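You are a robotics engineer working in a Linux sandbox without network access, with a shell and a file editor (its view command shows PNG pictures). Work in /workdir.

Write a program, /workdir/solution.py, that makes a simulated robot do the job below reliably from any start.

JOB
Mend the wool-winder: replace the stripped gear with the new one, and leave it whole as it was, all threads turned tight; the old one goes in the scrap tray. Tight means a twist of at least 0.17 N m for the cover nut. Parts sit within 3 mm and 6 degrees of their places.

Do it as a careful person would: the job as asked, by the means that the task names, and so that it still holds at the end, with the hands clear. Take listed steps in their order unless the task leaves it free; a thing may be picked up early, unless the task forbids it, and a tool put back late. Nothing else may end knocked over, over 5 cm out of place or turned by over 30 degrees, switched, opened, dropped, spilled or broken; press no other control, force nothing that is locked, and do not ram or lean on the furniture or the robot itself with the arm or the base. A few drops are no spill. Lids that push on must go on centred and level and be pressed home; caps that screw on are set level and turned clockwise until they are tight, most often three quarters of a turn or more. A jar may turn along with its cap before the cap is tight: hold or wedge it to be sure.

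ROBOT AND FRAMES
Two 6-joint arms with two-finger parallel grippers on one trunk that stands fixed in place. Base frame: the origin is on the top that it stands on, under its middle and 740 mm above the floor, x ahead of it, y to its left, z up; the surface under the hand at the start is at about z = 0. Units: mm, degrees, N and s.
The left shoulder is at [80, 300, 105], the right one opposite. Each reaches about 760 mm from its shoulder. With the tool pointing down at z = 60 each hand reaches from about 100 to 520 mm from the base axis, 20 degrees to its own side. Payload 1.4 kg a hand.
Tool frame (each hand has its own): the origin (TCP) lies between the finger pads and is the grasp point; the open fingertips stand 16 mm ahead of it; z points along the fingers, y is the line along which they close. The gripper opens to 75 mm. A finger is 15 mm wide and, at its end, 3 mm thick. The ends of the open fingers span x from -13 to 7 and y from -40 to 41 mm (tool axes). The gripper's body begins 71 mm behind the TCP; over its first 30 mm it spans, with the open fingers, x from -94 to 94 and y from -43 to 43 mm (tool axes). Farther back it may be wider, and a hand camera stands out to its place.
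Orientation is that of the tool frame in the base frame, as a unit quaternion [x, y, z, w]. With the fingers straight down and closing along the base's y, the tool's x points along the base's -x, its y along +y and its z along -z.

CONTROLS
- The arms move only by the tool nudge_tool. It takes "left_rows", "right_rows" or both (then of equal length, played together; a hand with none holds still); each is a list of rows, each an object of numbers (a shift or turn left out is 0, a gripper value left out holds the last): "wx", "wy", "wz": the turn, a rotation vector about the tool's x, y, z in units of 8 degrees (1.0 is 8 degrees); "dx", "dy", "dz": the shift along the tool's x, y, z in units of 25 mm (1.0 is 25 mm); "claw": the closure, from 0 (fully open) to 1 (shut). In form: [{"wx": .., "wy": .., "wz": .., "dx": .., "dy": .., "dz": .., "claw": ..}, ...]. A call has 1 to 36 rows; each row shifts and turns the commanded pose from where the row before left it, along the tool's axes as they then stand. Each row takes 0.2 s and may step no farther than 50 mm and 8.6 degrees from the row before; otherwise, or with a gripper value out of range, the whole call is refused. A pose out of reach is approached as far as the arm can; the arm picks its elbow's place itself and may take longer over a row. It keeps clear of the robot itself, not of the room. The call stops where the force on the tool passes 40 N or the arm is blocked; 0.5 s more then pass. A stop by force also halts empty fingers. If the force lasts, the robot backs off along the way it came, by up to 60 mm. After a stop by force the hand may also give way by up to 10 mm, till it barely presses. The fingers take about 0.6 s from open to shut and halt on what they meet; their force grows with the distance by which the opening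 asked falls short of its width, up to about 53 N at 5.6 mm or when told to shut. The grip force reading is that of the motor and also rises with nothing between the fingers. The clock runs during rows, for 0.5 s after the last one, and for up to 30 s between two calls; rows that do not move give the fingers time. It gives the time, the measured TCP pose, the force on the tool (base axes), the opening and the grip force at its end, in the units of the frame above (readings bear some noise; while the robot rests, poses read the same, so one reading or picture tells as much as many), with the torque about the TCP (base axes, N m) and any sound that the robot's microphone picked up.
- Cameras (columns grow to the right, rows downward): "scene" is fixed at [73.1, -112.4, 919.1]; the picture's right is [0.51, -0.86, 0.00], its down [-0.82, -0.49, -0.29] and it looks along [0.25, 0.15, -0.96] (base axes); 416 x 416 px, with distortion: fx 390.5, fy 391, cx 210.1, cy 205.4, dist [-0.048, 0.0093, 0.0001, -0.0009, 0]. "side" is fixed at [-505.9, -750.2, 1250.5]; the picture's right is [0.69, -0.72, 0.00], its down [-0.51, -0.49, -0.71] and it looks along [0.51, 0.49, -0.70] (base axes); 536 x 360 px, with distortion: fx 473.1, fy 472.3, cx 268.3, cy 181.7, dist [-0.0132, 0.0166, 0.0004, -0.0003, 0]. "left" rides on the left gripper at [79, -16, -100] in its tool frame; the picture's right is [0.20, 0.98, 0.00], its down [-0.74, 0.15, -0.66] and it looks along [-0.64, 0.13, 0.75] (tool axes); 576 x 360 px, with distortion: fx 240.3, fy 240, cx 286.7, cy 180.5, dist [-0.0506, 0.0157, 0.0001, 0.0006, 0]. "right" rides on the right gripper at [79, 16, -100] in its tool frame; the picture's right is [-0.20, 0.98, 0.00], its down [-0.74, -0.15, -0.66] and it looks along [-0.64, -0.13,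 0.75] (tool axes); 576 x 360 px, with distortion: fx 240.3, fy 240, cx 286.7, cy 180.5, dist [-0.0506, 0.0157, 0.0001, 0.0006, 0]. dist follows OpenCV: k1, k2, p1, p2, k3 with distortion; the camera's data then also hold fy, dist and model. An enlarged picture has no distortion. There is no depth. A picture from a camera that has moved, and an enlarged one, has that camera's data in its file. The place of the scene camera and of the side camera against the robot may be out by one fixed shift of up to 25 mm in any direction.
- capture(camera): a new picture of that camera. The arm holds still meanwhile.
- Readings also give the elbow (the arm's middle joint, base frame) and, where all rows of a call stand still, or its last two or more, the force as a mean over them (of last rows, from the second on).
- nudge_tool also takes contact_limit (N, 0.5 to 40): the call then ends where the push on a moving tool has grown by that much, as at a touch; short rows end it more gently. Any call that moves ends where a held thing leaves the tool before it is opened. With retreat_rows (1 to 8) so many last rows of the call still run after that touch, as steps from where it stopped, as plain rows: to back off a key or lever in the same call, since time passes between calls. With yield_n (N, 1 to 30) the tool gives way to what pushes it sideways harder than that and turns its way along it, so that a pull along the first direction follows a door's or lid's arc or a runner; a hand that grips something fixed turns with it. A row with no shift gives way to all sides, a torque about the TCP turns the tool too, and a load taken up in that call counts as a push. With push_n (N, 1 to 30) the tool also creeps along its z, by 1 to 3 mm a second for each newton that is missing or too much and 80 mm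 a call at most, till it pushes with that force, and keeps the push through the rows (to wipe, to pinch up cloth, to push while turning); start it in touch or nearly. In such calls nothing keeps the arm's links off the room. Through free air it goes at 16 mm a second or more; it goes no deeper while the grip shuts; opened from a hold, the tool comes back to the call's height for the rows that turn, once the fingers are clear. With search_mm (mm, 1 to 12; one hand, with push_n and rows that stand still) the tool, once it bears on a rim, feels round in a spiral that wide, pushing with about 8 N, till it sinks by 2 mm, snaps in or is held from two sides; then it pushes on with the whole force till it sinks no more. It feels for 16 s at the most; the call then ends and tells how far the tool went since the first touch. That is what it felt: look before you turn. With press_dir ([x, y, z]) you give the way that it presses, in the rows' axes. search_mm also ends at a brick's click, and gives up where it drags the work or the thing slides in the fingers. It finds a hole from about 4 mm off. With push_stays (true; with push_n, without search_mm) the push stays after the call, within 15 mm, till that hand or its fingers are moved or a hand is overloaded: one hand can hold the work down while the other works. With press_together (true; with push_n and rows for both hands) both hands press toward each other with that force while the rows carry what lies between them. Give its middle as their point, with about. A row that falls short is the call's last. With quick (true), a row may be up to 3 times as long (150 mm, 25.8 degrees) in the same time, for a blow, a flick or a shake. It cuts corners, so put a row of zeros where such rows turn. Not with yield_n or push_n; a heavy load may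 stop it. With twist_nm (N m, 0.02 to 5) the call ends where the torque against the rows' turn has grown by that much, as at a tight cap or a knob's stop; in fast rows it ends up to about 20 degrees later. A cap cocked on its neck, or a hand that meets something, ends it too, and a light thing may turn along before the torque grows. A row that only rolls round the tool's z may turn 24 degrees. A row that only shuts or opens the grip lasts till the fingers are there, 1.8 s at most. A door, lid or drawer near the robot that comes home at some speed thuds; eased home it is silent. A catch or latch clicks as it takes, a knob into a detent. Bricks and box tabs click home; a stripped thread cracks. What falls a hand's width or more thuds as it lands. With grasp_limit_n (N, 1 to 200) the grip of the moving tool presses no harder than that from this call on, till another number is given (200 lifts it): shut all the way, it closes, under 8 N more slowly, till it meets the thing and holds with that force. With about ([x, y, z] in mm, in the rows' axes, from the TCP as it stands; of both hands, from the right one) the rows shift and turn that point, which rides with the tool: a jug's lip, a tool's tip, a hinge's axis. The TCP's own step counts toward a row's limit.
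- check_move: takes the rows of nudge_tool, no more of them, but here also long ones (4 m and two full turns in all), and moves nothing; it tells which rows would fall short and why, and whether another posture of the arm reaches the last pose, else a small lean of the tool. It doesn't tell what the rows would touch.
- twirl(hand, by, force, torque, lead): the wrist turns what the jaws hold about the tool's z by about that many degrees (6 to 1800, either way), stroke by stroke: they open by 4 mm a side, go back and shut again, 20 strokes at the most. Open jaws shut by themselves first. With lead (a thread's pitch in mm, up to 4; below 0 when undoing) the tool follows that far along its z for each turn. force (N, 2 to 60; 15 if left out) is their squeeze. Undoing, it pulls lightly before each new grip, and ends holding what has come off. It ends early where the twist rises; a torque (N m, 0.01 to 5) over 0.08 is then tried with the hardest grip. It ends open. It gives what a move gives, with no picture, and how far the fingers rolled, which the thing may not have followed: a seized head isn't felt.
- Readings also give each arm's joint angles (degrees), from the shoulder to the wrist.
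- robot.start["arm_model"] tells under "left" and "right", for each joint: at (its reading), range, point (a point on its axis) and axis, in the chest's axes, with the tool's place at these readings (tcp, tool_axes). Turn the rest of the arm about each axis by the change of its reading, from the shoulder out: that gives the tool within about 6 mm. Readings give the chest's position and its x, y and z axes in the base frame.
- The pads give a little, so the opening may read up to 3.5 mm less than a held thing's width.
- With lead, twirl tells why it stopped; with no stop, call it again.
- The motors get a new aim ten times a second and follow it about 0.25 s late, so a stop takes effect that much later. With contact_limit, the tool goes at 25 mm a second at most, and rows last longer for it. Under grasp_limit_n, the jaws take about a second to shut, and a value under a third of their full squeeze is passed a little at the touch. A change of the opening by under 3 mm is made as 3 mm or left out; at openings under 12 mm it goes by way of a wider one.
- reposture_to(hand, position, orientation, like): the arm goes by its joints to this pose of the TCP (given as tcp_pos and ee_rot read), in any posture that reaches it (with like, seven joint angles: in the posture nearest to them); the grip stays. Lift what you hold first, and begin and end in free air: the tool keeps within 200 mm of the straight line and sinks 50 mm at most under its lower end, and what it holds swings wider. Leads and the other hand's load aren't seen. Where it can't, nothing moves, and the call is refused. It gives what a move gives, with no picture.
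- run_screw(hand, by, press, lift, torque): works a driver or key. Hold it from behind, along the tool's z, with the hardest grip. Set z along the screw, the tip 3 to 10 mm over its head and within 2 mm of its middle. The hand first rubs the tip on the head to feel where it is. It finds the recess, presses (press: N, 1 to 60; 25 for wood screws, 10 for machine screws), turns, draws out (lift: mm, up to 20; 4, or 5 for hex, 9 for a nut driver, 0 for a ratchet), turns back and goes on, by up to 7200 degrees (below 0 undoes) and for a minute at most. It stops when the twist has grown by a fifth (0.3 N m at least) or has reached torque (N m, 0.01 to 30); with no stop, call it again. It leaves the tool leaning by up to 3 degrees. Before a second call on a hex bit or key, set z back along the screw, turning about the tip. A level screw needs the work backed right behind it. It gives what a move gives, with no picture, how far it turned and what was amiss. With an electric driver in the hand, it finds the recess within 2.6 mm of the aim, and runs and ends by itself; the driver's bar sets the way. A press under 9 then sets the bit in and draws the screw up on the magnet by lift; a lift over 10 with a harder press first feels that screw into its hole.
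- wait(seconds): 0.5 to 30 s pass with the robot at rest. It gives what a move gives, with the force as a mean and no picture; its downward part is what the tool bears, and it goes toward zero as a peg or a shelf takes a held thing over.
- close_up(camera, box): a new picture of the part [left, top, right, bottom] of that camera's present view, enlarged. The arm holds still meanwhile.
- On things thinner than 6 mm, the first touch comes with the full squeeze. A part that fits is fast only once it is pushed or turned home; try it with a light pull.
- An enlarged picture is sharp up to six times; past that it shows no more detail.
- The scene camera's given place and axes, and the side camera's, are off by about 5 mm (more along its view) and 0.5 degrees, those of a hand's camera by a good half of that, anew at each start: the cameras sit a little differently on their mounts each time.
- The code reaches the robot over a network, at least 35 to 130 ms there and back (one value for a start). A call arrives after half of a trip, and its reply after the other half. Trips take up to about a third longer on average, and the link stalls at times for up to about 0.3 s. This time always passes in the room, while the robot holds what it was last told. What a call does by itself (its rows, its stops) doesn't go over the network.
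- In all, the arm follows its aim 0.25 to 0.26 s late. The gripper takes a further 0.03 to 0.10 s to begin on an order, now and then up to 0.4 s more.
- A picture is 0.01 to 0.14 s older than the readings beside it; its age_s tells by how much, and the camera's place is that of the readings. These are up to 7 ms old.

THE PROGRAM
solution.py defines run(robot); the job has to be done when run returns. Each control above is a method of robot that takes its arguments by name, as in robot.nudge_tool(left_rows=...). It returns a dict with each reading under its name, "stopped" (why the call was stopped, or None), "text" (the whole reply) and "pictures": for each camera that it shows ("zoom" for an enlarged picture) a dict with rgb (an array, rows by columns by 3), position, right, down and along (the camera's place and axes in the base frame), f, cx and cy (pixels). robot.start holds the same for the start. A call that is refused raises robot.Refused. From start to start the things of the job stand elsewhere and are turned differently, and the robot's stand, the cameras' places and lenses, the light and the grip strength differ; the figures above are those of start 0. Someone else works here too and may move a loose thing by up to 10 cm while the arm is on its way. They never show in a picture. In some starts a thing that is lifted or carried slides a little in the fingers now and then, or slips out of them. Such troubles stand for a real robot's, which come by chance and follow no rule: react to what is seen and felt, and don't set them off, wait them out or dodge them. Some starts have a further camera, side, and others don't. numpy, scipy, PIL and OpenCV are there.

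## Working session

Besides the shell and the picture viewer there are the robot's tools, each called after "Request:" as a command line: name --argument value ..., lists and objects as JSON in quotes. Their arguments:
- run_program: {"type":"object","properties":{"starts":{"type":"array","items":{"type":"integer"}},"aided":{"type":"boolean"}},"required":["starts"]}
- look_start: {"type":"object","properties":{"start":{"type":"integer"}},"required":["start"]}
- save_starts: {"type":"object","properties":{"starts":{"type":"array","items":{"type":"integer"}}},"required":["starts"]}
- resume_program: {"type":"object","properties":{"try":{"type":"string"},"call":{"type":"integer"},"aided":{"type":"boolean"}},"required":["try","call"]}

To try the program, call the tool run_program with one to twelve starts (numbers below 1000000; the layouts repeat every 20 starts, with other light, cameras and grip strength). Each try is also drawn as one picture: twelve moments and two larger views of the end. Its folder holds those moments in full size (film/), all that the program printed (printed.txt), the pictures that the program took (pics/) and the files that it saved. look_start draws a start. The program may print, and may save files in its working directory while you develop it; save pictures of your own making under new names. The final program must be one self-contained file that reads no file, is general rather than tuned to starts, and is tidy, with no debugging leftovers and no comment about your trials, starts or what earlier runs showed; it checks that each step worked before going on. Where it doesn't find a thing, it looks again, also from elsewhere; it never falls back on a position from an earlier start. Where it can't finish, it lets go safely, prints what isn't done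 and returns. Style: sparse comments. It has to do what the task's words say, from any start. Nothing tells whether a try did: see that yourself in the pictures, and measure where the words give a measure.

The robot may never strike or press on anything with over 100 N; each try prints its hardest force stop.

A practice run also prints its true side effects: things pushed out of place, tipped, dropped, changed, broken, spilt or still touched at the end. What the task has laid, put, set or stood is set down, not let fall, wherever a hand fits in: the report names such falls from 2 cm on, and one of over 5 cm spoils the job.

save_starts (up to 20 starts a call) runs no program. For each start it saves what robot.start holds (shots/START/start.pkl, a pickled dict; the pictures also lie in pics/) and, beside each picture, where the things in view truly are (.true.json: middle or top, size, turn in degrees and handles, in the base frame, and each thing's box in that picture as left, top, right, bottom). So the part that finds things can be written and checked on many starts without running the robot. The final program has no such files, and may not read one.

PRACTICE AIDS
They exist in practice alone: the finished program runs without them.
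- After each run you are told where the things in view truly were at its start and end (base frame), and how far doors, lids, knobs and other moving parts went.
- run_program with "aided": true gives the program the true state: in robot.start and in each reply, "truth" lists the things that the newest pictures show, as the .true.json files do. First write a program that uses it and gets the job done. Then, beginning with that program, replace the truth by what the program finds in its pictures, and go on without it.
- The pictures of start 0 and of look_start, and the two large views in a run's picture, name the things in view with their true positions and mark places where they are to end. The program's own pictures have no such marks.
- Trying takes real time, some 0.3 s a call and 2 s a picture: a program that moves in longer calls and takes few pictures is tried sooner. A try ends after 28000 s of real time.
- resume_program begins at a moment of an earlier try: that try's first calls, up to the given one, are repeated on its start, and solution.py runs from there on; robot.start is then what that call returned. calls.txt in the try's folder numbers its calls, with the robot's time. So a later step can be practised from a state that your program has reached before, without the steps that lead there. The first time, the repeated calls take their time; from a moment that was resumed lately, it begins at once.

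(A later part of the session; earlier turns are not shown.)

```bash
cd /workdir; cat src/i_job.py
```

```text
# ---------------------------------------------------------------- the job

class Job(Seeking):
    def __init__(self, robot):
        super().__init__(robot)
        self.span, self.unseen = (0, 0), 0

    def prepare(self):
        """Find the things in the scene camera, then learn the hands' cameras and the arms' errors."""
        self.scene_shift = None
        for arm in self.arms:
            arm.jaws(75)
        scene = self.scene()
        self.board, score = search(*scene, MARKS['board'], BOARD_TOP, (300, 0), (100, 200), range(-102, -77, 4), 8)
        say('   board %.2f' % score)
        if score < 0.2:
            raise Setback('the board is not to be seen')
        surveyed = self.survey(MARKS['base'] + MARKS['winder'], 0, range(-180, 180, 10), 12, scene)
        self.tray.T = self.survey(MARKS['tray'], BOARD_TOP, range(-180, 0, 12), 10, scene)
        self.new.T = self.survey(MARKS['new gear'], BOARD_TOP, [0], 5, scene)
        self.belief.set_winder(surveyed)
        for arm in self.arms:
            for y in (400, 340, 280):
                self.travel(arm, downward((230, y * np.sign(arm.foot[1]), 150), 0))
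                if arm.find_fingertips():
                    break
            else:
                raise Setback('a camera does not show its fingertips')
        for arm, x, back, roll in ((self.left, -40, 40, 0), (self.left, -90, 40, 45), (self.left, 40, 40, -45),
                                   (self.right, 60, 110, 0), (self.right, 100, 70, -50)):
            self.make_way_for(arm)
            for T in self.viewpoints(arm, put(self.belief.winder(), (x, 0, 0)), back, 155, [roll]):
                self.travel(arm, T)
                fit, centre, _ = self.fit_winder(arm, roll == 0)
                if fit:
                    self.belief.update(arm, fit, centre)
                elif roll == 0:
                    raise Setback('the winder is not to be seen')
        self.rest(self.right)
        shift = self.scene_shift = frame((self.belief.winder() - surveyed)[:3, 3])
        self.board, self.tray.T, self.new.T = shift @ self.board, shift @ self.tray.T, shift @ self.new.T

    def hold_poses(self, arm, spots, hands):
        """Poses in which the shut hand bears on the winder: (merit, room from the other hand, pose, tip).

        Those with one finger right under the other are left out: its thin end would dig in.
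        """
        points = np.vstack([put(self.pose_of(part), part.skin) for part in self.parts] + [put(self.board, LEAFLET)])
        others, found = np.vstack([put(T, hand_skin(75)) for T in hands]), []
        for (rank, spot), lean, swing, roll in product(enumerate(put(self.belief.winder(), spots)), range(20, 61, 10),
                                                       range(-60, 61, 20), range(-100, 101, 25)):
            R = turn((0, 0, arm.azimuth(spot) + swing)) @ turn((0, -lean, 0)) @ downward(spot, roll - swing)[:3, :3]
            tip = np.r_[np.clip(-30 * R[2, :2], (-4, -2.5), (5, 2.5)), 16]
            T = frame(spot - R @ tip, R)
            room = self.clearance(others, [T, raised(T, 20)], 0, most=50)
            ease = min(1, (room - 5) / 25, (0.72 - abs(R[2, 1])) * 12)
            if ease > 0.2:
                ease = min(ease, (self.clearance(points, [raised(T, 12), raised(T, 30)], 0) - 3) / 5)
            if ease > 0.2:
                higher = points[points[:, 2] > spot[2] + 3]
                ease = min(ease, self.clearance(higher, [raised(T, -4), raised(T, 4)], 0) / 10)
            if ease > 0.2:
                ease = min(ease, (min(arm.slack(T, 0), arm.slack(raised(T, 30), 0)) - 2) / 8)
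            if ease > 0.2:
                found.append((ease * (1.2 - lean / 100 - abs(swing) / 1000 - rank / 6), room, T, tip))
        return sorted(found, key=lambda item: -item[0])

    def allowed_together(self, hold, grasp):
        """Whether the robot lets its hands come as near each other as that."""
        closer = frame(4 * unit((grasp - hold)[:3, 3]) - (0, 0, 3)) @ hold
        right = self.right.rows(self.right.line(self.right.pose(), closer, 150, 40), split=False)
        left = self.left.rows([raised(grasp, -2)], split=False)
        still = [{'dz': 0.0}]
        reply = self.robot.check_move(left_rows=still * len(right) + left, right_rows=right + still)
        say('   check', len(right), reply['text'][:300].replace('\n', ' | '))
        return f'row {len(right)}' not in reply['text'] and f'row {len(right) + 1}' not in reply['text']

    def hold_down(self, spots, grasp):
        """The right hand presses the winder to the board."""
        arm, winder, least = self.right, self.belief.winder(), 0
        arm.jaws(0, 20)
        for _, room, T, tip in self.hold_poses(arm, spots, [grasp, raised(grasp, 26), self.left.pose()]):
            if room > least:
                say('   hold', room, brief(T), put(inv(winder) @ T, tip))
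                if self.allowed_together(T, grasp):
                    break
                least = min(room + 2, 49)
        else:
            raise Setback('there is no room to hold the winder down')
        for back in (55, 0):
            self.travel(arm, arm.leaned(backed(raised(self.belief.winder() @ inv(winder) @ T, 25), back)))
            self.sight_winder(arm)
        T = self.belief.winder() @ inv(winder) @ T
        arm.go(raised(T, 6))
        arm.settle(raised(T, 6), 0.8)
        if abs(arm.lower(T, 7)) > 5:
            raise Setback('the right hand has missed the winder')
        T = arm.pose()
        for force in (8, 16, 24):
            arm.bear(T, -force, tip)

    def pull_off(self, part, spots):
        if part.holder != 'winder':
            return
        arm, other, seated = self.left, self.right, self.pose_of(part)
        self.make_way_for(arm)
        grasps = self.grasps(arm, part, [seated])
        grasp = min(grasps[:len(grasps) * 3 // 4 + 1], key=lambda G: put(G, hand_skin(75))[:, 0].max())
        arm.jaws(self.opening(part.width))
        self.travel(arm, arm.leaned(backed(seated @ grasp, part.standoff(grasp))))
        if not self.sight_winder(arm) or norm((self.pose_of(part) - seated)[:3, 3]) > 10:
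            raise Setback('the winder is not where it was')
        self.hold_down(spots, seated @ grasp)
        self.seize(arm, part, grasp)
        T, arm.heard = arm.pose(), ''
        for force in range(4, 45, 4):
            if not other.strain or other.force[2] < 7:
                raise Setback('the right hand does not hold the winder down')
            arm.bear(T, force)
            if 'pop' in arm.heard or (arm.pose() - T)[2, 3] > 7 or arm.force[2] < -28:
                break
        if 'pop' not in arm.heard and arm.force[2] < -5:
            raise Setback(f'the {part.name} does not come off')
        arm.strain = None
        arm.go(raised(T, 22), 4)
        tell(self, 'base', part.name)
        other.draw_off()
        self.rest(other)
        self.check_grip(arm)
        self.set_down(arm, self.parking(arm))

    def lift_off(self, part, shared=False):
        if part.holder != 'winder':
            return
        arm = self.left
        self.make_way_for(arm)
        self.seize(arm, part, self.grasps(arm, part, [self.pose_of(part)])[0])
        if not self.lift(arm, part.peg + 6 - part.seat[2, 3]):
            raise Setback(f'the {part.name} sticks')
        self.check_grip(arm)
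        self.set_down(arm, self.parking(arm, shared))

    def sight_tray(self, arm):
        view, tray = arm.look()[0], self.tray
        T, score = search(view, arm.camera(), MARKS['tray'], BOARD_TOP, tray.T[:2, 3], (120, 120),
                          yaw_of(tray.T) + np.arange(-30, 31, 10), 8, self.screens(arm.camera(), [tray]))
        say('   tray', '%.2f' % score, brief(T), 'was', brief(tray.T))
        if score > 0.3:
            tray.T = T
        return score > 0.3

    def find_tray(self, arm):
        for T in self.viewpoints(arm, self.tray.T[:3, 3], -10, 115, (0, 60, -60, 105, -105))[:2]:
            self.travel(arm, T)
            if self.sight_tray(arm):
                return
        self.tray.T = self.survey(MARKS['tray'], BOARD_TOP, range(-180, 0, 12), 10)
        raise Setback('the scrap tray is not where it was')

    def scrap(self, part):
        arm = self.right
        if self.in_tray(part):
            return
        self.make_way_for(arm)
        self.find_tray(arm)
        self.pick_up(arm, part)
        places = [flat(*self.tray.T[:2, 3], BOARD_TOP + 4, yaw) for yaw in range(0, 360, 15)]
        place = self.easiest(arm, part, [(T, [T @ inv(part.T)]) for T in places])[0]
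        self.travel(arm, raised(place @ inv(part.T), 32))
        if not self.sight_tray(arm) or norm((self.tray.T - place)[:2, 3]) > 12:
            raise Setback('the scrap tray is not where it was')
        self.set_down(arm, place)
        if not self.in_tray(part):
            raise Setback(f'the {part.name} is not in the scrap tray')

    def check_seat(self, part):
        arm = self.left
        if not (self.sight_winder(arm) and self.sight(arm, part, (1.5, 1.5, 2, 1, 1, 4)) and self.seated(part)):
            raise Setback(f'the {part.name} is not in its seat')
        tell(self, 'base', part.name)
        part.settle()

    def lay_on(self, part):
        if part.holder == 'winder' and self.seated(part):
            return part.settle()
        arm = self.left
        self.lift_off(part)
        self.pick_up(arm, part, self.belief.winder() @ part.seat if part.period == 360 else None)
        seats = [part.seat @ flat(0, 0, 0, yaw) for yaw in range(0, 360, part.period)]
        self.slip_on(arm, self.easiest(arm, part, [(S, [self.belief.winder() @ S @ inv(part.T)]) for S in seats])[0])
        self.let_go(arm, 'winder')
        self.check_seat(part)

    def press_on(self, part):
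        arm = self.left
        if part.holder == 'winder':
            self.seize(arm, part, self.grasps(arm, part, [self.pose_of(part)])[0])
            T, arm.heard = arm.pose(), ''
        else:
            self.pick_up(arm, part, self.belief.winder() @ part.seat)
            T, arm.heard = self.slip_on(arm, part.seat), ''
        for force in range(4, 41, 4):
            home = 'snap' in arm.heard
            arm.bear(raised(T, (arm.pose() - T)[2, 3]), -force)
            if home or arm.force[2] > 30:
                break
        arm.relax()
        self.let_go(arm, 'winder')
        self.check_seat(part)

    def nut_grasp(self, nut, yaw, rise=None):
        rise = np.clip(nut.T[2, 3] - NUT_FOOT, 0, THREAD) if rise is None else rise
        return downward(put(self.belief.winder() @ nut.seat @ nut.grasp(0), (0, 0, -rise)), yaw)

    def plan_strokes(self, nut, around=None):
        """Find the tool's yaws between which the hand can turn a nut: the widest span, or that around a yaw."""
        arm, points, spans = self.left, self.obstacles(self.left, [nut]), [[]]
        points = points[points[:, 2] > NUT_FOOT + 1]
        for yaw in arm.azimuth(put(self.belief.winder(), nut.seat[:3, 3])) + np.arange(-120, 121, 4):
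            poses, width = [self.nut_grasp(nut, yaw, rise) for rise in (0, THREAD)], nut.width + 8
            if self.clearance(points, poses[:1], width) > 6 and min(arm.slack(T, width) for T in poses) > 3.5:
                spans[-1].append(yaw)
            else:
                spans.append([])
        spans = [span for span in spans if len(span) > 7 and (around is None or span[0] < around < span[-1])]
        if not spans:
            raise Setback('the hand has no room to turn the cover nut')
        widest = max(spans, key=len)
        self.span, self.unseen = (widest[0], widest[-1]), 0
        say('   span %.0f %.0f' % self.span)

    def grip_nut(self, nut, sense, firm):
        """Take a new grip, from which the hand can turn a nut farthest one way; gives its pose and that angle."""
        arm = self.left
        arm.jaws(nut.width + 8)
        if self.unseen > 450:
            self.sight_winder(arm)
            self.plan_strokes(nut, np.mean(self.span))
        first, last = self.span[::sense]
        T = self.nut_grasp(nut, first)
        arm.go(T)
        arm.settle(T, 0.8, 2)
        first = np.mean(self.span) + wrap(tool_yaw(arm.pose()) - np.mean(self.span))
        T = self.nut_grasp(nut, first)
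        if norm((arm.pose() - T)[:3, 3]) > 4 or abs(last - first) < 15:
            raise Setback('the hand does not get round the cover nut')
        self.grip(arm, nut, nut.width, 200 if firm else 25)
        return T, last - first

    def turn_nut(self, nut, T, by, push=0.0, **options):
        """Turn the gripped nut from the tool's pose T along its thread; gives the last pose aimed at."""
        arm, stud = self.left, frame(put(self.belief.winder(), nut.seat[:3, 3]))
        poses = [stud @ flat(0, 0, PITCH * angle / 360, angle) @ inv(stud) @ T
                 for angle in np.linspace(0, by, int(abs(by) / 8.2) + 2)[1:]]
        arm.follow([arm.bearing(P, np.array([0, 0, -push])) for P in poses] if push else poses, T, **options)
        turned = by / 2 + wrap(tool_yaw(arm.pose()) - tool_yaw(T) - by / 2)
        nut.T = nut.T @ flat(0, 0, PITCH * turned / 360, turned)
        self.unseen += abs(turned) + 450 * (norm((arm.pose() - poses[-1])[:2, 3]) > 2.5)
        say('   turned %.0f of %.0f rise %.2f' % (turned, by, nut.T[2, 3] - NUT_FOOT), (arm.pose() - poses[-1])[:3, 3], arm.force, arm.torque, arm.width)
        return poses[-1]

    def nut_comes_off(self, nut, T):
        """Try to lift the nut from the tool's pose T; the camera tells whether the winder stays behind."""
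        arm, start, on_stud = self.left, self.left.pose(), nut.T
        self.assign(nut, arm, start @ inv(T) @ self.pose_of(nut))
        if self.lift(arm, 11):
            fit = self.fit_winder(arm)[0]
            say('   lifted', fit and (arm.camera() @ fit.T @ nut.seat)[2, 3] - NUT_FOOT, arm.force)
            if (arm.camera() @ fit.T @ nut.seat)[2, 3] < NUT_FOOT + 5 if fit else arm.force[2] > -3:
                return True
            arm.go(start, 2)
        self.assign(nut, 'winder', self.belief.winder() @ on_stud)
        return False

    def unscrew(self, nut):
        if nut.holder != 'winder':
            return
        arm, turned, tried = self.left, 0, -360
        nut.T = nut.seat @ flat(0, 0, np.clip(nut.T[2, 3] - NUT_FOOT, 0, THREAD), yaw_of(nut.T))
        self.make_way_for(arm)
        self.plan_strokes(nut)
        self.approach(arm, nut, inv(self.pose_of(nut)) @ self.nut_grasp(nut, np.mean(self.span)), nut.width)
        self.plan_strokes(nut, np.mean(self.span))
        (T, by), nut.fast = self.grip_nut(nut, 1, True), False
        while turned < 12 * 360:
            stiff = turned > 0 and arm.torque[2] < -0.18
            if (stiff or nut.T[2, 3] > NUT_FOOT + THREAD - 0.1) and turned > tried + 200:
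                if self.nut_comes_off(nut, T):
                    break
                tried = turned
            if turned:
                T, by = self.grip_nut(nut, 1, stiff)
            T, turned = self.turn_nut(nut, T, by), turned + by
            nut.T[2, 3] = min(nut.T[2, 3], NUT_FOOT + THREAD)
        else:
            raise Setback('the cover nut does not come off')
        arm.jaws(0, 40)
        self.check_grip(arm)
        self.set_down(arm, self.parking(arm))

    def tighten(self, nut, idle):
        """Creep on till the twist, less what the wrist reads when idle, is well over the one asked."""
        arm, felt = self.left, [0, 0]
        T, by = self.grip_nut(nut, -1, True)
        for step in range(int(-by / 2.5)):
            T = self.turn_nut(nut, T, -2.5)
            felt.append(arm.torque[2] - idle)
            if np.mean(felt[-3:]) > 1.5 * TIGHT:
                return True
            if step > 10 and np.mean(felt[-3:]) < 0.4 * TIGHT or step > 24:
                break
        return False

    def screw_on(self, nut):
        if nut.fast and nut.holder == 'winder' and self.seated(nut):
            return nut.settle()
        arm, idle, turned = self.left, [], 0
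        self.unscrew(nut)
        self.pick_up(arm, nut)
        self.plan_strokes(nut)
        seat = nut.seat @ flat(0, 0, 0, self.span[1] - 4 - tool_yaw(self.belief.winder() @ nut.seat @ inv(nut.T)))
        T = self.slip_on(arm, seat)
        self.plan_strokes(nut, np.mean(self.span))
        T, by = raised(T, (arm.pose() - T)[2, 3]), -np.ptp(self.span) - wrap(tool_yaw(T) - self.span[1])
        self.assign(nut, 'winder', self.belief.winder() @ raised(seat, THREAD))
        while not nut.fast:
            if turned > 12 * 360:
                raise Setback('the cover nut does not get tight')
            if turned:
                T, by = self.grip_nut(nut, -1, False)
            self.turn_nut(nut, T, by, 3.0 * (turned < 400), twist_nm=0.13)
            turned -= by
            if not arm.stopped and arm.torque[2] < 0.18:
                idle.append(arm.torque[2])
            else:
                nut.fast = self.tighten(nut, np.median(idle or [0.05]))
        nut.T[2, 3], nut.lost = NUT_FOOT, True
        arm.jaws(nut.width + 8)
        arm.go(raised(arm.pose(), 26))
        self.check_seat(nut)

    def withdraw(self):
        for arm in self.arms:
            self.rest(arm)

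    def abandon(self):
        """Lower what is still held till it meets something, and let it go."""
        for arm in self.arms:
            if arm.held and not arm.emptied():
                arm.lower(raised(arm.pose(), -arm.lowest(arm.pose(), arm.held)), 10)
            if arm.held:
                self.let_go(arm, None)

    def attempt(self, step, things=(), remedy=None, tries=8):
        """Do a step; after a setback, apply the remedy and try anew."""
        for count in range(tries):
            try:
                if count and remedy:
                    remedy()
                say('=====', step.__name__, getattr(things[0], 'name', '') if things else '', 'n', self.robot.n, 't %.0f' % self.robot.t, time.strftime('%H:%M:%S'))
                step(*things)
                self.headroom = self.leeway = 0
                checkpoint(self, step.__name__)
                return True
            except (Setback, self.robot.Refused, ArithmeticError, ValueError, IndexError) as trouble:
                print('Setback:', trouble)
                say('SETBACK', trouble, '' if isinstance(trouble, Setback) else __import__('traceback').format_exc()); tell(self, *[p.name for p in self.parts if p.lost or p in things or p is self.base]); checkpoint(self, 'setback')
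        return False

    def plan(self):
        return [('find the things', self.prepare),
                ('take the cone off', self.pull_off, self.cone, [(112, -8, 19.7)]),
                ('take the hand wheel off', self.pull_off, self.wheel, [(47, 0, NUT_FOOT), (76, 0, NUT_FOOT + 18)]),
                *[('undo a cover nut', self.unscrew, nut) for nut in self.nuts],
                ('take the cover off', self.lift_off, self.cover),
                ('take the stripped gear out', self.lift_off, self.old, True),
                ('put it in the scrap tray', self.scrap, self.old),
                ('fit the new gear', self.lay_on, self.new),
                ('put the cover on', self.lay_on, self.cover),
                *[('screw a cover nut tight', self.screw_on, nut) for nut in self.nuts],
                ('press the hand wheel on', self.press_on, self.wheel),
                ('press the cone on', self.press_on, self.cone)]

    def work(self, steps):
        while steps and self.attempt(steps[0][1], steps[0][2:], self.recover):
            steps.pop(0)
        if steps:
            print('Not done:', '; '.join(step[0] for step in steps))
            if not self.attempt(self.free_hands, tries=2):
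                self.attempt(self.abandon, tries=2)
        self.attempt(self.withdraw, (), self.free_hands, 3)


def run(robot):
    job = Job(robot)
    job.work(job.plan())
```

```bash
cd /workdir; sed -n 95,160p runs/037_start84/dev.txt | cut -c1-200; grep -n "THREAD\|PITCH\|NUT_FOOT" src/a_head.py src/c_model.py src/b_shapes.py
```

```text
   lifted -0.13158457206301222 [-0.5 -0.6 -1.3]
   sight 227 cover nut 0.84 103 [ -0.18   0.15   0.23  -0.07  -0.18 -18.79] (271.8 180.1 62.3 yaw 152.1 tilt 0.4)
   sight 229 cover nut 0.84 103 [-0.22  0.01 -0.21 -0.35  0.19 -0.79] (198.9 123.7 23.1 yaw 79.5 tilt 0.6)
      [231] stopped in row 12 (left hand): the force on the tool changed by as much as was asked; the commanded pose now l heard=None
   lower [0.12 0.77 0.64] [ 0.27 -0.13 -0.21] [0.2 0.5 0.4] True
   sight 234 cover nut 0.79 196 [ 0.14 -0.29 -0.41 -0.66  0.82 -1.78] (199.1 123.8 6.2 yaw 78.0 tilt 0.9)
== checkpoint 234 unscrew t=416
===== unscrew cover nut n 234 t 416 03:15:10
   span -165 -89
   winder left 0.74 1091 [-0.79  0.83 -0.2  -0.14 -0.09  0.16] play [-0.11 -0.52  0.05] (315.7 82.8 0.0 yaw -66.7 tilt 0.0)
   at grasp [-0.16  0.41 -0.39  0.02  0.06 -0.18] [-0.9  1.1 -0.7]
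   span -165 -89
   turned 76 of 76 rise 0.21 [-0.29  0.35 -0.73] [-4.2  2.1 -0.2] [-0.04 -0.29 -0.06] 23.8
   turned 75 of 76 rise 0.42 [-0.1   0.34 -0.19] [ 1.8 -0.9  0.2] [-0.01  0.13 -0.05] 23.8
   turned 75 of 76 rise 0.63 [-0.21  0.71  0.69] [-1.2  1.5 -1.4] [ 0.01  0.11 -0.04] 23.8
   turned 75 of 76 rise 0.84 [-0.12  0.41  0.68] [-2.7  3.1 -1.5] [-0.06 -0.08 -0.06] 23.8
   turned 75 of 76 rise 1.05 [ 0.21  0.94 -0.19] [ 2.6 -4.  -0.8] [0.12 0.2  0.  ] 23.8
   turned 75 of 76 rise 1.25 [-0.11 -0.37  0.14] [ 0.  -0.7  0.1] [-0.06  0.11 -0.02] 23.8
   winder left 0.70 592 [-0.95 -0.11 -0.08 -0.1  -0.26  0.1 ] play [ 0.32 -0.58  0.06] (315.4 83.2 0.0 yaw -66.7 tilt 0.0)
   span -165 -89
   turned 76 of 76 rise 1.46 [ 0.38 -0.24 -0.61] [-2.8  1.7 -3.1] [-0.1  -0.05 -0.02] 23.8
   turned 76 of 76 rise 1.68 [-0.14  0.47 -1.33] [ 0.2 -0.6 -0.5] [ 0.09  0.14 -0.04] 24.1
   turned 75 of 76 rise 1.88 [0.16 0.63 1.27] [ 1.9 -2.1  1. ] [ 0.03  0.13 -0.04] 24.1
   turned 76 of 76 rise 2.10 [ 0.04 -0.16 -0.36] [-2.7  3.5 -3.3] [-0.04 -0.16 -0.03] 24.1
   turned 75 of 76 rise 2.30 [ 0.16 -0.05 -0.23] [-2.6  3.5 -1.8] [-0.1  -0.18 -0.04] 24.1
   turned 75 of 76 rise 2.51 [0.44 0.54 0.69] [-2.1  2.  -1.8] [ 0.08  0.1  -0.05] 24.1
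   winder left 0.69 597 [-0.86  0.18 -0.36 -0.2  -0.03  0.2 ] play [ 0.15 -0.59  0.15] (315.3 83.3 0.0 yaw -66.6 tilt 0.0)
   span -165 -89
   turned 75 of 76 rise 2.72 [0.4  0.63 0.4 ] [-1.5  2.2 -4.3] [ 0.06 -0.04 -0.02] 23.8
   turned 75 of 76 rise 2.93 [ 0.01  0.31 -0.13] [-2.9  3.6 -2.6] [-0.09 -0.11 -0.05] 23.8
   turned 75 of 76 rise 3.14 [ 0.42 -0.09  0.65] [ 0.5 -1.2  2.2] [ 0.01 -0.1  -0.05] 23.8
   turned 75 of 76 rise 3.35 [-0.67 -1.49 -1.19] [-2.   3.6 -3.7] [-0.09  0.09 -0.02] 23.5
   turned 76 of 76 rise 3.56 [ 0.4  -0.08  0.16] [ 1.6 -2.5  0.5] [ 0.06  0.13 -0.02] 23.8
   turned 76 of 76 rise 3.77 [ 0.3  -0.59  0.65] [ 2.4 -2.9  0.2] [ 0.11  0.07 -0.03] 23.8
   winder left 0.69 593 [-0.74  0.49 -0.33 -0.13 -0.16  0.12] play [-0.09 -0.63  0.17] (315.1 83.5 0.0 yaw -66.6 tilt 0.0)
   span -165 -89
   turned 75 of 76 rise 3.98 [ 0.18 -0.01 -0.2 ] [-0.5 -1.   0.6] [ 0.08  0.22 -0.03] 24.1
   turned 76 of 76 rise 4.19 [-0.31  0.07 -0.07] [ 0.8 -2.1  0.1] [ 0.04  0.08 -0.04] 24.1
   turned 75 of 75 rise 4.40 [-0.21 -0.11 -0.22] [-1.2  1.5 -1.8] [ 0.07  0.03 -0.01] 24.1
   turned 76 of 76 rise 4.61 [-0.54  0.86  0.05] [-2.3  3.3 -1.6] [-0.06  0.05 -0.02] 24.1
   turned 76 of 76 rise 4.82 [-0.31  0.1  -1.64] [-2.6  2.4 -1.5] [ 0.    0.   -0.03] 24.1
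   turned 76 of 76 rise 5.03 [-0.12  0.36  0.31] [-3.   2.9 -1.6] [-0.07 -0.15 -0.03] 23.8
   winder left 0.69 583 [-0.49  0.38 -0.15 -0.05 -0.27  0.1 ] play [-0.08 -0.46  0.09] (314.9 83.7 0.0 yaw -66.6 tilt 0.0)
   span -165 -89
   turned 75 of 76 rise 5.24 [-0.11 -0.15 -0.18] [-0.5  0.9 -0.8] [-0.02  0.1  -0.08] 23.8
   turned 75 of 76 rise 5.45 [-0.19  0.34 -0.78] [-3.   4.7 -2.2] [-0.1  -0.3  -0.05] 23.8
   turned 75 of 76 rise 5.65 [-0.11  0.24  0.43] [-2.6  2.5 -2.5] [ 0.09 -0.08 -0.01] 23.8
   turned 76 of 76 rise 5.86 [-0.01  0.84  0.66] [-3.7  3.6 -3.1] [-0.08 -0.15 -0.05] 23.8
   turned 76 of 76 rise 6.08 [0.   0.65 0.65] [ 0.3 -1.9  0.7] [-0.01  0.   -0.03] 23.8
   turned 75 of 76 rise 6.29 [-1.12  0.28  1.4 ] [-0.5  0.6 -0.7] [ 0.    0.01 -0.07] 24.1
   winder left 0.69 573 [-0.22  0.25 -0.23 -0.27 -0.14  0.16] play [-0.09 -0.23  0.1 ] (314.8 83.8 0.0 yaw -66.6 tilt 0.0)
   span -165 -89
   turned 76 of 76 rise 6.50 [0.44 0.7  1.58] [-2.2  1.8 -1.8] [-0.02 -0.01  0.05] 23.8
   width 0.0
SETBACK the fingers have missed the cover nut 
== checkpoint 417 setback t=712
   winder left 0.63 1396 [0.31 0.51 0.78 0.02 0.04 0.13] play [-0.33  0.08 -0.4 ] (314.9 83.7 0.0 yaw -66.6 tilt 0.0)
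   winder tries ['0.47', '0.47', '0.47'] 1123
   winder left 0.47 1123 [ 0.19 -1.28 -0.3  -0.12  0.3   0.03] play [0.68 0.53 0.19] (315.1 83.5 0.0 yaw -66.6 tilt 0.0)
   wide 0.02 0.15
   sight 430 cover nut 0.15 190 [ -1.33   9.42   2.47  -4.43  -2.71 -10.42] (337.0 9.0 48.9 yaw 101.2 tilt 5.2)
   winder left 0.61 1750 [-0.48  0.08 -0.24 -0.12  0.1   0.15] play [ 0.09 -0.28  0.1 ] (315.1 83.5 0.0 yaw -66.6 tilt 0.0)
   wide 0.11 0.15
   sight 436 cover nut 0.11 184 [-2.49  0.09 -1.88  0.18  0.5  -0.62] (346.1 11.4 44.5 yaw 111.1 tilt 0.5)
   candidates [('1.43', array([334.28, -99.56,  19.  ])), ('1.15', array([ 344.23, -100.77,   11.  ])), ('0.70', array([338.64,  67.13,  19.  ])), ('0.68', array([334.69,  63.34,  19.  ]))]
== checkpoint 446 sheets cover nut [334.28 -99.56  19.  ] t=758
src/c_model.py:5:BOARD_TOP, COVER_FOOT, NUT_FOOT, HUB_TOP, STUD_TOP, PIN_TOP = 6.0, 39.4, 44.4, 56.4, 54.5, 37.5
src/c_model.py:7:PITCH, THREAD, TIGHT = 1.0, 6.7, 0.17
```

```bash
cd /workdir; for d in runs/037_start*; do echo $d; awk '/=====/{mode=$2} mode=="unscrew" && /turned/{a=b;b=c;c=$0} mode=="unscrew" && /lifted/{print a; print b; print c; print $0}' $d/dev.txt | cut -c1-140; done | head -120
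```

```text
runs/037_start73
   turned 239 of 240 rise 5.32 [ 0.95 -0.13  0.13] [ 0.6 -0.7 -1.6] [-0.07 -0.11 -0.04] 23.8
   turned 239 of 240 rise 5.98 [-0.24 -0.29  1.06] [ 2.  -0.3  0. ] [ 0.04 -0.07 -0.04] 23.8
   turned 240 of 240 rise 6.65 [-0.14  0.48 -0.43] [ 1.5 -1.1 -0.3] [0. 0. 0.] 24.1
   lifted 0.36750517431221397 [-0.6 -0.3 -0.3]
   turned 84 of 84 rise 6.27 [ 0.56 -0.22 -0.02] [ 0.9 -1.2  0.1] [-0.03 -0.05 -0.02] 23.8
   turned 84 of 84 rise 6.50 [ 0.16 -0.2  -0.15] [ 1.  -1.1  1.2] [ 0.06 -0.05 -0.01] 23.8
   turned 83 of 84 rise 6.73 [-0.47  0.27  0.78] [ 1.6 -0.2  0.6] [-0.02 -0.01 -0.01] 24.1
   lifted -0.013171378446891424 [-0.1  0.  -0.8]
runs/037_start80
   turned 239 of 240 rise 5.32 [-0.6   0.65  0.17] [1.6 0.1 1.6] [ 0.08  0.12 -0.06] 23.9
   turned 239 of 240 rise 5.99 [-0.57  0.67 -0.01] [0.2 0.4 1.5] [ 0.06 -0.23  0.  ] 23.8
   turned 239 of 240 rise 6.65 [-0.72 -0.01  0.27] [1.3 1.  0.7] [-0.03  0.01 -0.02] 24.1
   lifted -0.030005877991705177 [ 0.   0.5 -0.7]
   turned 64 of 64 rise 6.34 [-0.14  0.12  1.09] [-2.8  2.4 -0.3] [ 0.01 -0.01 -0.01] 23.8
   turned 64 of 64 rise 6.52 [-0.57 -0.08  0.44] [-1.   0.8  0.4] [ 0.01 -0.02 -0.03] 23.9
   turned 64 of 64 rise 6.70 [-0.17  1.5   0.95] [-1.5  1.4 -0.5] [ 0.    0.   -0.01] 24.1
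   lifted 0.5883063154208443 [-1.1 -0.5 -0.9]
runs/037_start81
   turned 240 of 240 rise 5.32 [-0.15 -0.09 -0.06] [1.2 1.1 1.7] [ 0.09 -0.02 -0.05] 24.2
   turned 239 of 240 rise 5.98 [-1.    1.51  0.06] [1.8 1.2 0. ] [ 0.06  0.01 -0.03] 23.8
   turned 240 of 240 rise 6.65 [-0.86  0.65 -0.21] [1.4 0.1 1.8] [ 0.02  0.01 -0.02] 24.0
   lifted 0.3045058560088094 [ 1.1  1.  -0.2]
   turned 120 of 120 rise 6.06 [ 0.03 -0.04 -0.1 ] [ 1.4 -0.7  1.2] [ 0.01  0.04 -0.02] 23.8
   turned 119 of 120 rise 6.39 [ 0.06 -0.31  0.57] [ 0.3 -0.5  0.3] [ 0.01 -0.02 -0.02] 23.8
   turned 120 of 120 rise 6.72 [-0.31  0.05  0.46] [-0.4 -0.4 -1.4] [ 0.08 -0.04 -0.03] 24.2
   lifted 0.4902120698759944 [-0.4 -0.7 -1.6]
runs/037_start82
   turned 239 of 240 rise 5.32 [-0.08  0.4   0.27] [ 1.9 -0.6 -0.5] [ 0.03  0.11 -0.05] 24.1
   turned 239 of 240 rise 5.98 [-0.21  1.25 -0.32] [0.4 0.1 0. ] [ 0.04 -0.25 -0.03] 23.8
   turned 240 of 240 rise 6.65 [ 0.19  0.33 -0.51] [0.9 0.5 1.3] [0.01 0.01 0.  ] 23.8
   lifted 0.16314055768982882 [ 0.3  0.3 -0.7]
   turned 87 of 87 rise 6.32 [-0.35  0.42 -0.25] [ 0.8 -1.4  0.6] [-0.01 -0.01 -0.01] 24.1
   turned 88 of 88 rise 6.56 [-0.44  0.3  -0.31] [ 0.7 -0.6  3.6] [ 0.    0.02 -0.02] 23.8
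   turned 87 of 88 rise 6.80 [-0.03 -0.17  0.23] [ 1.7 -1.5  1.8] [0.01 0.   0.02] 24.1
   lifted 0.04187671075152366 [ 0.1 -0.4 -1.2]
runs/037_start83
   turned 239 of 240 rise 5.32 [-0.04  0.74 -0.01] [ 0.4  1.  -0.1] [ 0.01 -0.06 -0.05] 23.8
   turned 239 of 240 rise 5.99 [0.11 1.8  0.09] [ 0.1 -0.3 -1.5] [ 0.06 -0.15 -0.04] 24.1
   turned 240 of 240 rise 6.65 [ 0.12  0.96 -0.72] [ 0.6 -0.5  0.7] [ 0.03 -0.01 -0.01] 24.1
   lifted -0.08152614341307896 [ 0.2 -0.3 -0.8]
   turned 76 of 76 rise 6.29 [-0.72 -0.96 -0.32] [0.7 0.5 2. ] [ 0.01 -0.01 -0.02] 24.1
   turned 76 of 76 rise 6.50 [-0.5   0.38 -0.49] [-0.6  0.8  0.3] [ 0.    0.   -0.04] 24.1
   turned 75 of 76 rise 6.71 [-0.1  -0.22  0.02] [ 2.  -0.8  2.6] [0.   0.02 0.01] 24.1
   lifted 0.22931821496857197 [-0.4 -0.6 -1.4]
runs/037_start84
   turned 240 of 240 rise 5.33 [-0.59 -0.09 -0.39] [2.9 0.9 0.8] [-0.04  0.06 -0.06] 23.8
   turned 240 of 240 rise 6.00 [-0.57  0.52  0.53] [2.3 0.1 2.7] [ 0.08  0.14 -0.02] 24.1
   turned 239 of 240 rise 6.66 [-0.2   0.34 -0.18] [0.4 0.3 0.1] [-0.04  0.02 -0.01] 23.8
   lifted -0.13158457206301222 [-0.5 -0.6 -1.3]
runs/037_start86
   turned 240 of 240 rise 5.32 [0.07 0.45 0.16] [-0.5  2.9  5.5] [-0.11 -0.08 -0.04] 24.0
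   turned 240 of 240 rise 5.99 [0.58 1.56 0.03] [-0.1  0.2  1.2] [0.05 0.02 0.01] 23.8
   turned 240 of 240 rise 6.65 [0.38 0.76 0.15] [ 1.2 -0.2  0.4] [ 0.04  0.06 -0.01] 24.0
   lifted 0.18098280672180067 [-1.3  0.7 -2.1]
   turned 84 of 84 rise 6.26 [ 0.29 -0.43  0.74] [ 1.3 -2.4  2.5] [ 0.01  0.01 -0.03] 24.0
   turned 84 of 84 rise 6.49 [ 0.19 -0.14 -0.09] [-1.1  2.3  0.1] [-0.01  0.05  0.  ] 24.0
   turned 84 of 84 rise 6.73 [-0.41 -0.33  1.18] [ 3.2 -1.1  0.2] [ 0.01  0.02 -0.02] 24.0
   lifted -0.0684195643242731 [-0.7  1.1 -0.4]
runs/037_start87
   turned 240 of 240 rise 5.32 [ 0.48  0.4  -0.03] [ 0.9 -0.8  0.5] [ 0.11  0.05 -0.01] 23.9
   turned 239 of 240 rise 5.99 [-0.19  0.82  0.07] [1.7 0.1 4.2] [ 0.13  0.08 -0.05] 24.2
   turned 240 of 240 rise 6.65 [ 0.39  1.04 -0.1 ] [ 1.4 -0.2  0. ] [ 0.   -0.03 -0.03] 23.9
   lifted 0.18959528905489975 [ 0.3  1.1 -0.5]
   turned 72 of 72 rise 6.34 [-0.6  -0.04  1.37] [-1.3  3.2 -1.5] [-0.01 -0.02 -0.02] 23.9
   turned 72 of 72 rise 6.54 [ 0.22 -0.46  0.5 ] [-1.7  1.8  0.6] [-0.02 -0.02 -0.01] 23.9
   turned 71 of 72 rise 6.74 [-0.3  -0.16  0.53] [-1.   1.  -0.1] [ 0.01 -0.02 -0.02] 23.9
   lifted 0.1879871995543283 [-0.8  1.4  0.2]
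runs/037_start88
   turned 240 of 240 rise 5.32 [-0.48 -0.78  0.43] [ 0.6 -0.3  1.5] [ 0.01 -0.02 -0.05] 23.9
   turned 239 of 240 rise 5.98 [-0.29 -0.75 -0.93] [-2.  -0.1  0.6] [ 0.02 -0.33 -0.03] 23.9
   turned 240 of 240 rise 6.65 [-0.48 -0.32  0.37] [ 1.2 -0.4 -0.7] [ 0.02  0.   -0.03] 23.9
   lifted 0.38085277982320065 [ 0.8  0.  -2.1]
   turned 64 of 64 rise 6.35 [ 0.05  0.24 -0.01] [ 1.  -1.2 -0.4] [ 0.04 -0.01  0.01] 23.5
   turned 63 of 63 rise 6.52 [-0.12  0.33  0.43] [-2.6  3.2  0.1] [-0.01 -0.01  0.  ] 23.7
   turned 63 of 64 rise 6.70 [ 0.3   0.01 -0.07] [-1.8  1.  -1. ] [-0.03  0.01 -0.02] 24.1
   lifted 0.2902684926785497 [-0.7  0.1 -1.2]
runs/037_start89
   turned 240 of 240 rise 5.32 [-0.91  2.35 -0.63] [-0.1 -0.2  0.6] [ 0.1  -0.21 -0.02] 23.8
   turned 239 of 240 rise 5.98 [0.06 1.27 0.22] [ 0.  -1.   0.1] [ 0.13 -0.17 -0.04] 23.8
   turned 240 of 240 rise 6.65 [-0.03  1.26 -0.76] [ 1.  -0.4  0.4] [ 0.02  0.   -0.05] 24.1
   lifted -0.03605539404387059 [ 0.4 -0.1 -0.8]
   turned 87 of 88 rise 6.32 [ 0.29 -0.52 -0.5 ] [ 1.6 -1.5  0.3] [ 0.01 -0.01 -0.02] 24.1
   turned 88 of 88 rise 6.56 [-0.34 -0.84  0.47] [-1.2  0.5  0.5] [ 0.   -0.04 -0.03] 23.8
   turned 88 of 88 rise 6.80 [ 0.47 -0.54 -0.59] [ 0.6  0.2 -0.3] [-0.01 -0.03 -0.03] 24.1
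   lifted 0.4310320341096485 [-0.4  0.4 -0.4]
runs/037_start90
   turned 239 of 240 rise 5.32 [-0.03  0.29  0.11] [2.1 0.5 0.3] [-0.11  0.19 -0.05] 23.9
   turned 240 of 240 rise 5.98 [ 0.41  0.39 -0.14] [-2.6 -1.6 -5.8] [ 0.08 -0.19 -0.03] 24.1
   turned 239 of 240 rise 6.65 [ 0.49  0.46 -0.5 ] [0.1 0.5 0.5] [ 0.01  0.   -0.01] 23.7
   lifted 0.093362746679297 [ 0.3 -0.5 -0.9]
   turned 72 of 72 rise 6.35 [-0.59 -0.19  1.23] [-2.7  2.3 -1. ] [-0.03 -0.03 -0.03] 23.7
   turned 72 of 72 rise 6.55 [ 0.21  0.88 -0.22] [-0.2  0.9 -0.7] [ 0.01  0.   -0.03] 23.8
   turned 71 of 72 rise 6.75 [-0.09  0.28 -0.02] [ 0.1 -0.6  0.1] [ 0.01 -0.02 -0.04] 23.9
   lifted 0.2948337810510324 [-0.8  1.1 -0.2]
runs/037_start92
   turned 240 of 240 rise 5.32 [-0.53  1.16 -0.4 ] [0.3 0.  0.9] [ 0.15 -0.11 -0.03] 24.1
   turned 240 of 240 rise 5.98 [ 0.03  1.03 -0.31] [1.5 1.5 1.6] [ 0.02  0.05 -0.06] 23.8
   turned 240 of 240 rise 6.65 [-0.26  1.22 -1.05] [0.9 1.  2.3] [ 0.08  0.   -0.03] 23.8
   lifted -0.0742168717848557 [ 0.9  0.2 -0.7]
   turned 88 of 88 rise 6.31 [ 0.    0.05 -0.27] [ 2.3 -0.2 -0.1] [0.01 0.01 0.01] 24.1
   turned 87 of 88 rise 6.55 [ 0.11 -0.27  0.98] [1.8 0.4 1.3] [0.04 0.02 0.  ] 24.1
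   turned 88 of 88 rise 6.79 [0.4  0.   0.26] [-1.8  0.2 -0.4] [ 0.03 -0.04 -0.05] 23.8
   lifted 0.4067494199568671 [ 0.2  0.1 -0.1]
```

```bash
cd /workdir; for d in runs/037_start*; do echo $d; awk '/=====/{ if (mode=="screw_on") {print a; print b; print c}; mode=$2} mode=="screw_on" && /turned/{a=b;b=c;c=$0}' $d/dev.txt | cut -c1-140; done | head -120
```

```text
runs/037_start73
   turned -0 of -2 rise 0.68 [ 0.03  0.05 -0.14] [-0.2 -0.1  1.1] [-0.15  0.13  0.25] 23.8
   turned 0 of -2 rise 0.68 [ 0.12  0.1  -0.07] [-1.1 -1.   0.6] [0.06 0.05 0.33] 23.8
   turned 0 of -2 rise 0.68 [0.35 0.25 0.07] [ 1.1 -2.2 -3.4] [-0.05  0.3   0.33] 23.8
   turned -0 of -2 rise 0.68 [ 0.03  0.05 -0.14] [-0.2 -0.1  1.1] [-0.15  0.13  0.25] 23.8
   turned 0 of -2 rise 0.68 [ 0.12  0.1  -0.07] [-1.1 -1.   0.6] [0.06 0.05 0.33] 23.8
   turned 0 of -2 rise 0.68 [0.35 0.25 0.07] [ 1.1 -2.2 -3.4] [-0.05  0.3   0.33] 23.8
   turned 0 of -2 rise 0.68 [ 0.65 -0.45  0.19] [ 1.6 -2.5  0.5] [0.27 0.35 0.29] 23.8
   turned 1 of -2 rise 0.68 [ 0.31 -0.39  0.21] [ 0.1 -0.6 -0.2] [0.21 0.37 0.29] 23.8
   turned 1 of -2 rise 0.68 [ 0.27 -0.55  0.37] [ 0.4 -0.9 -0.1] [0.22 0.31 0.36] 23.8
runs/037_start80
   turned 0 of -2 rise 0.68 [0.28 0.24 0.25] [-1.8 -0.2 -0.3] [ 0.03 -0.25  0.31] 23.8
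   turned 0 of -2 rise 0.68 [0.34 0.68 0.25] [ 0.  -0.5  0.2] [-0.06  0.29  0.3 ] 23.8
   turned 0 of -2 rise 0.68 [0.23 0.34 0.3 ] [-1.4 -0.8  0.7] [-0.02  0.06  0.38] 23.8
   turned -0 of -2 rise 0.69 [-1.17 -1.38  0.43] [-1.3  0.7  0.1] [-0.08 -0.1   0.23] 23.8
   turned -0 of -2 rise 0.68 [-1.14 -1.44  0.45] [ 1.4 -1.7  3.1] [0.04 0.11 0.27] 23.8
   turned 0 of -2 rise 0.69 [-1.15 -1.27  0.25] [-2.   0.1  1.1] [-0.13 -0.27  0.43] 23.8
runs/037_start81
   turned -0 of -2 rise 0.68 [-0.28 -0.48  0.46] [-1.1  0.8 -0.1] [-0.11  0.21  0.22] 23.7
   turned -0 of -2 rise 0.68 [-0.36 -0.42  0.31] [ 0.3 -0.2 -1.3] [-0.08  0.25  0.29] 23.7
   turned -0 of -2 rise 0.68 [-0.34 -0.83  0.37] [2.2 0.3 1.7] [-0.07  0.24  0.39] 23.7
   turned -0 of -2 rise 0.69 [-0.08  0.08 -0.22] [ 0.8 -1.1 -0.2] [0.13 0.25 0.29] 23.5
   turned -0 of -2 rise 0.69 [-0.04  0.1  -0.16] [1.5 0.4 1.1] [0.05 0.09 0.27] 23.5
   turned 0 of -2 rise 0.69 [ 0.04  0.03 -0.21] [-0.4  0.9 -0.4] [-0.04  0.17  0.32] 23.5
runs/037_start82
   turned -1 of -2 rise 0.68 [ 0.08  0.96 -0.44] [-1.  -0.9  0.6] [ 0.08 -0.11  0.29] 23.8
   turned -1 of -2 rise 0.68 [ 0.08  0.76 -0.55] [-2.2 -0.5  1.2] [ 0.13 -0.35  0.32] 23.8
   turned -1 of -2 rise 0.68 [ 0.16  0.65 -0.47] [-0.9  0.2  1.6] [0.03 0.09 0.31] 23.8
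   turned -1 of -2 rise 0.67 [1.31 0.29 0.28] [-2.   1.2  0.4] [-0.12 -0.08  0.29] 23.8
   turned -0 of -2 rise 0.67 [1.12 0.29 0.3 ] [0.1 0.1 0.5] [0.05 0.08 0.28] 23.8
   turned 0 of -2 rise 0.67 [1.1  0.18 0.36] [-1.7  1.1  0.2] [-0.19 -0.11  0.38] 23.8
runs/037_start83



   turned -0 of -2 rise 0.68 [-0.3   0.9  -0.16] [-0.7  0.4 -0.2] [0.04 0.09 0.27] 23.5
   turned -0 of -2 rise 0.68 [-0.51  0.48  0.08] [ 1.3 -0.3  0.9] [ 0.08 -0.09  0.31] 23.5
   turned -0 of -2 rise 0.67 [-0.61 -0.11 -0.19] [-2.8  0.7  0.2] [ 0.11 -0.24  0.34] 23.5
   turned -0 of -2 rise 0.68 [ 0.5   0.47 -0.98] [-0.1  0.1 -0.7] [0.13 0.08 0.29] 23.5
   turned 0 of -2 rise 0.68 [ 0.39  0.47 -0.83] [-1.3  1.5  1.4] [-0.04 -0.15  0.3 ] 23.5
   turned 0 of -2 rise 0.68 [ 0.9   0.88 -0.91] [-2.6  2.   0.3] [-0.09 -0.22  0.43] 23.5
runs/037_start84
   turned 1 of -2 rise 0.69 [-0.29  0.24  0.11] [ 0.9 -0.3 -0.2] [0.11 0.23 0.32] 23.5
   turned 0 of -2 rise 0.69 [-0.1   0.4   0.02] [2.6 0.2 0.6] [-0.09  0.2   0.35] 23.5
   turned 1 of -2 rise 0.69 [ 0.09  0.53 -0.03] [-3.5  1.3  0.1] [-0.15 -0.44  0.38] 23.5
   turned 1 of -2 rise 0.70 [-1.24 -1.18 -0.11] [ 0.2 -0.2  2.4] [-0.08 -0.18  0.31] 23.8
   turned 1 of -2 rise 0.70 [-0.94 -1.01 -0.02] [-0.6 -1.1  2.3] [-0.16 -0.34  0.3 ] 23.8
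   turned 1 of -2 rise 0.70 [-1.29 -1.25  0.09] [ 1.2 -2.   3.7] [0.07 0.14 0.37] 23.8
runs/037_start86
   turned -0 of -2 rise 0.68 [1.8  0.79 0.37] [-1.4 -1.   0.3] [-0.05  0.08  0.25] 24.0
   turned 0 of -2 rise 0.68 [1.9  0.88 0.48] [ 3.2 -0.9  0. ] [0.15 0.39 0.35] 24.0
   turned 0 of -2 rise 0.68 [1.89 0.67 0.21] [-0.7  0.9  0.1] [-0.14  0.04  0.32] 24.0
   turned -0 of -2 rise 0.69 [-1.1  -0.52  0.23] [ 0.8 -1.8  2.5] [-0.13  0.05  0.28] 24.0
   turned -0 of -2 rise 0.69 [-1.28 -0.51 -0.19] [ 2.2 -2.1  5.4] [0.02 0.4  0.33] 24.0
   turned 0 of -2 rise 0.69 [-1.28 -0.4  -0.29] [-0.1 -0.9  4.2] [-0.17 -0.2   0.36] 24.0
runs/037_start87
   turned -0 of -2 rise 0.68 [ 0.27  0.17 -0.02] [ 0.3 -2.3  0. ] [0.1  0.25 0.27] 23.7
   turned -0 of -2 rise 0.68 [-0.03 -0.17 -0.28] [0.6 1.6 0.2] [-0.04  0.15  0.31] 23.7
   turned -0 of -2 rise 0.68 [ 0.09  0.01 -0.32] [-1.4  0.1  0.2] [0.06 0.01 0.31] 23.7
   turned -1 of -2 rise 0.68 [-1.56 -0.96  0.17] [-0.4 -0.9  1.7] [0.06 0.12 0.24] 23.9
   turned -0 of -2 rise 0.68 [-1.82 -0.88  0.55] [-0.2 -4.6  4.9] [0.09 0.21 0.33] 23.9
   turned -0 of -2 rise 0.68 [-1.87 -0.7   0.44] [ 0.5 -3.6  5. ] [0.15 0.27 0.32] 23.9
runs/037_start88
   turned -1 of -2 rise 0.69 [0.35 0.07 0.09] [-1.7 -0.7  1.5] [ 0.03 -0.07  0.27] 23.7
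   turned -0 of -2 rise 0.69 [-0.06 -0.76  0.02] [0.7 0.2 0.1] [0.03 0.18 0.29] 23.7
   turned 0 of -2 rise 0.69 [ 0.94 -0.16  0.2 ] [0.9 1.6 0.2] [-0.15  0.16  0.33] 23.7
   turned -0 of -2 rise 0.68 [0.91 0.62 0.01] [-3.3  0.7 -0.4] [-0.14 -0.43  0.31] 23.7
   turned 0 of -2 rise 0.68 [0.39 0.22 0.07] [-1.5  0.7  0.6] [0.25 0.01 0.25] 23.9
   turned 0 of -2 rise 0.68 [ 0.19 -0.19 -0.24] [-4.4  3.6 -0.9] [-0.53 -0.67  0.54] 23.9
runs/037_start89






   turned -0 of -2 rise 0.68 [-0.26  0.39 -0.22] [ 0.1 -2.5  0.8] [ 0.24 -0.03  0.22] 24.1
   turned -1 of -2 rise 0.68 [ 0.04  0.01 -0.25] [-2.8 -0.8 -0.2] [ 0.01 -0.54  0.28] 24.1
   turned -0 of -2 rise 0.68 [ 0.24  0.74 -0.16] [-2.8 -2.   0.4] [ 0.39 -0.55  0.41] 24.1
   turned -0 of -2 rise 0.68 [ 0.47  0.7  -0.61] [-1.3  1.5  0.2] [ 0.11 -0.12  0.34] 24.1
   turned -0 of -2 rise 0.68 [ 0.69  1.02 -0.63] [-1.6  0.7  0.3] [ 0.05 -0.18  0.28] 24.1
   turned -0 of -2 rise 0.68 [ 0.39  0.54 -0.46] [-1.5  1.5  0.2] [-0.22 -0.08  0.27] 23.8
runs/037_start90
   turned -0 of -2 rise 0.69 [ 0.32  0.87 -0.45] [ 0.1 -1.4 -0.2] [0.06 0.23 0.28] 23.7
   turned 0 of -2 rise 0.69 [ 0.18  0.17 -0.53] [-1.   0.1  0.4] [ 0.09 -0.08  0.29] 23.7
   turned 0 of -2 rise 0.69 [0.25 0.44 0.08] [-0.3 -1.8 -4.3] [0.11 0.15 0.32] 23.7
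   turned -0 of -2 rise 0.67 [-0.67 -1.53  1.18] [ 1.5 -0.4  1.3] [-0.09  0.06  0.32] 23.5
   turned 0 of -2 rise 0.67 [-0.75 -1.5   1.09] [1.7 0.1 1. ] [-0.11  0.01  0.32] 23.5
   turned 0 of -2 rise 0.67 [-0.61 -1.61  1.1 ] [ 1.5  0.6 -0.3] [-0.18  0.17  0.3 ] 23.5
runs/037_start92
   turned -1 of -2 rise 0.68 [ 0.29 -0.13 -0.68] [-3.   0.2  0.8] [ 0.09 -0.58  0.29] 23.8
   turned -0 of -2 rise 0.68 [ 0.37  0.42 -0.57] [-1.9 -0.6  1.2] [0.27 0.02 0.38] 23.8
   turned -0 of -2 rise 0.68 [ 0.24 -0.2  -0.56] [-1.9 -1.2  0.8] [ 0.21 -0.02  0.39] 23.8
   turned -1 of -2 rise 0.68 [0.31 0.2  0.4 ] [-2.7 -1.7  0.1] [-0.17 -0.28  0.3 ] 23.8
   turned 0 of -2 rise 0.68 [-0.07 -0.04  0.1 ] [-0.9  0.7  0. ] [0.11 0.09 0.32] 23.8
   turned 0 of -2 rise 0.68 [-0.15  0.13  0.12] [-1.  -2.   0.3] [0.27 0.19 0.38] 23.8
```

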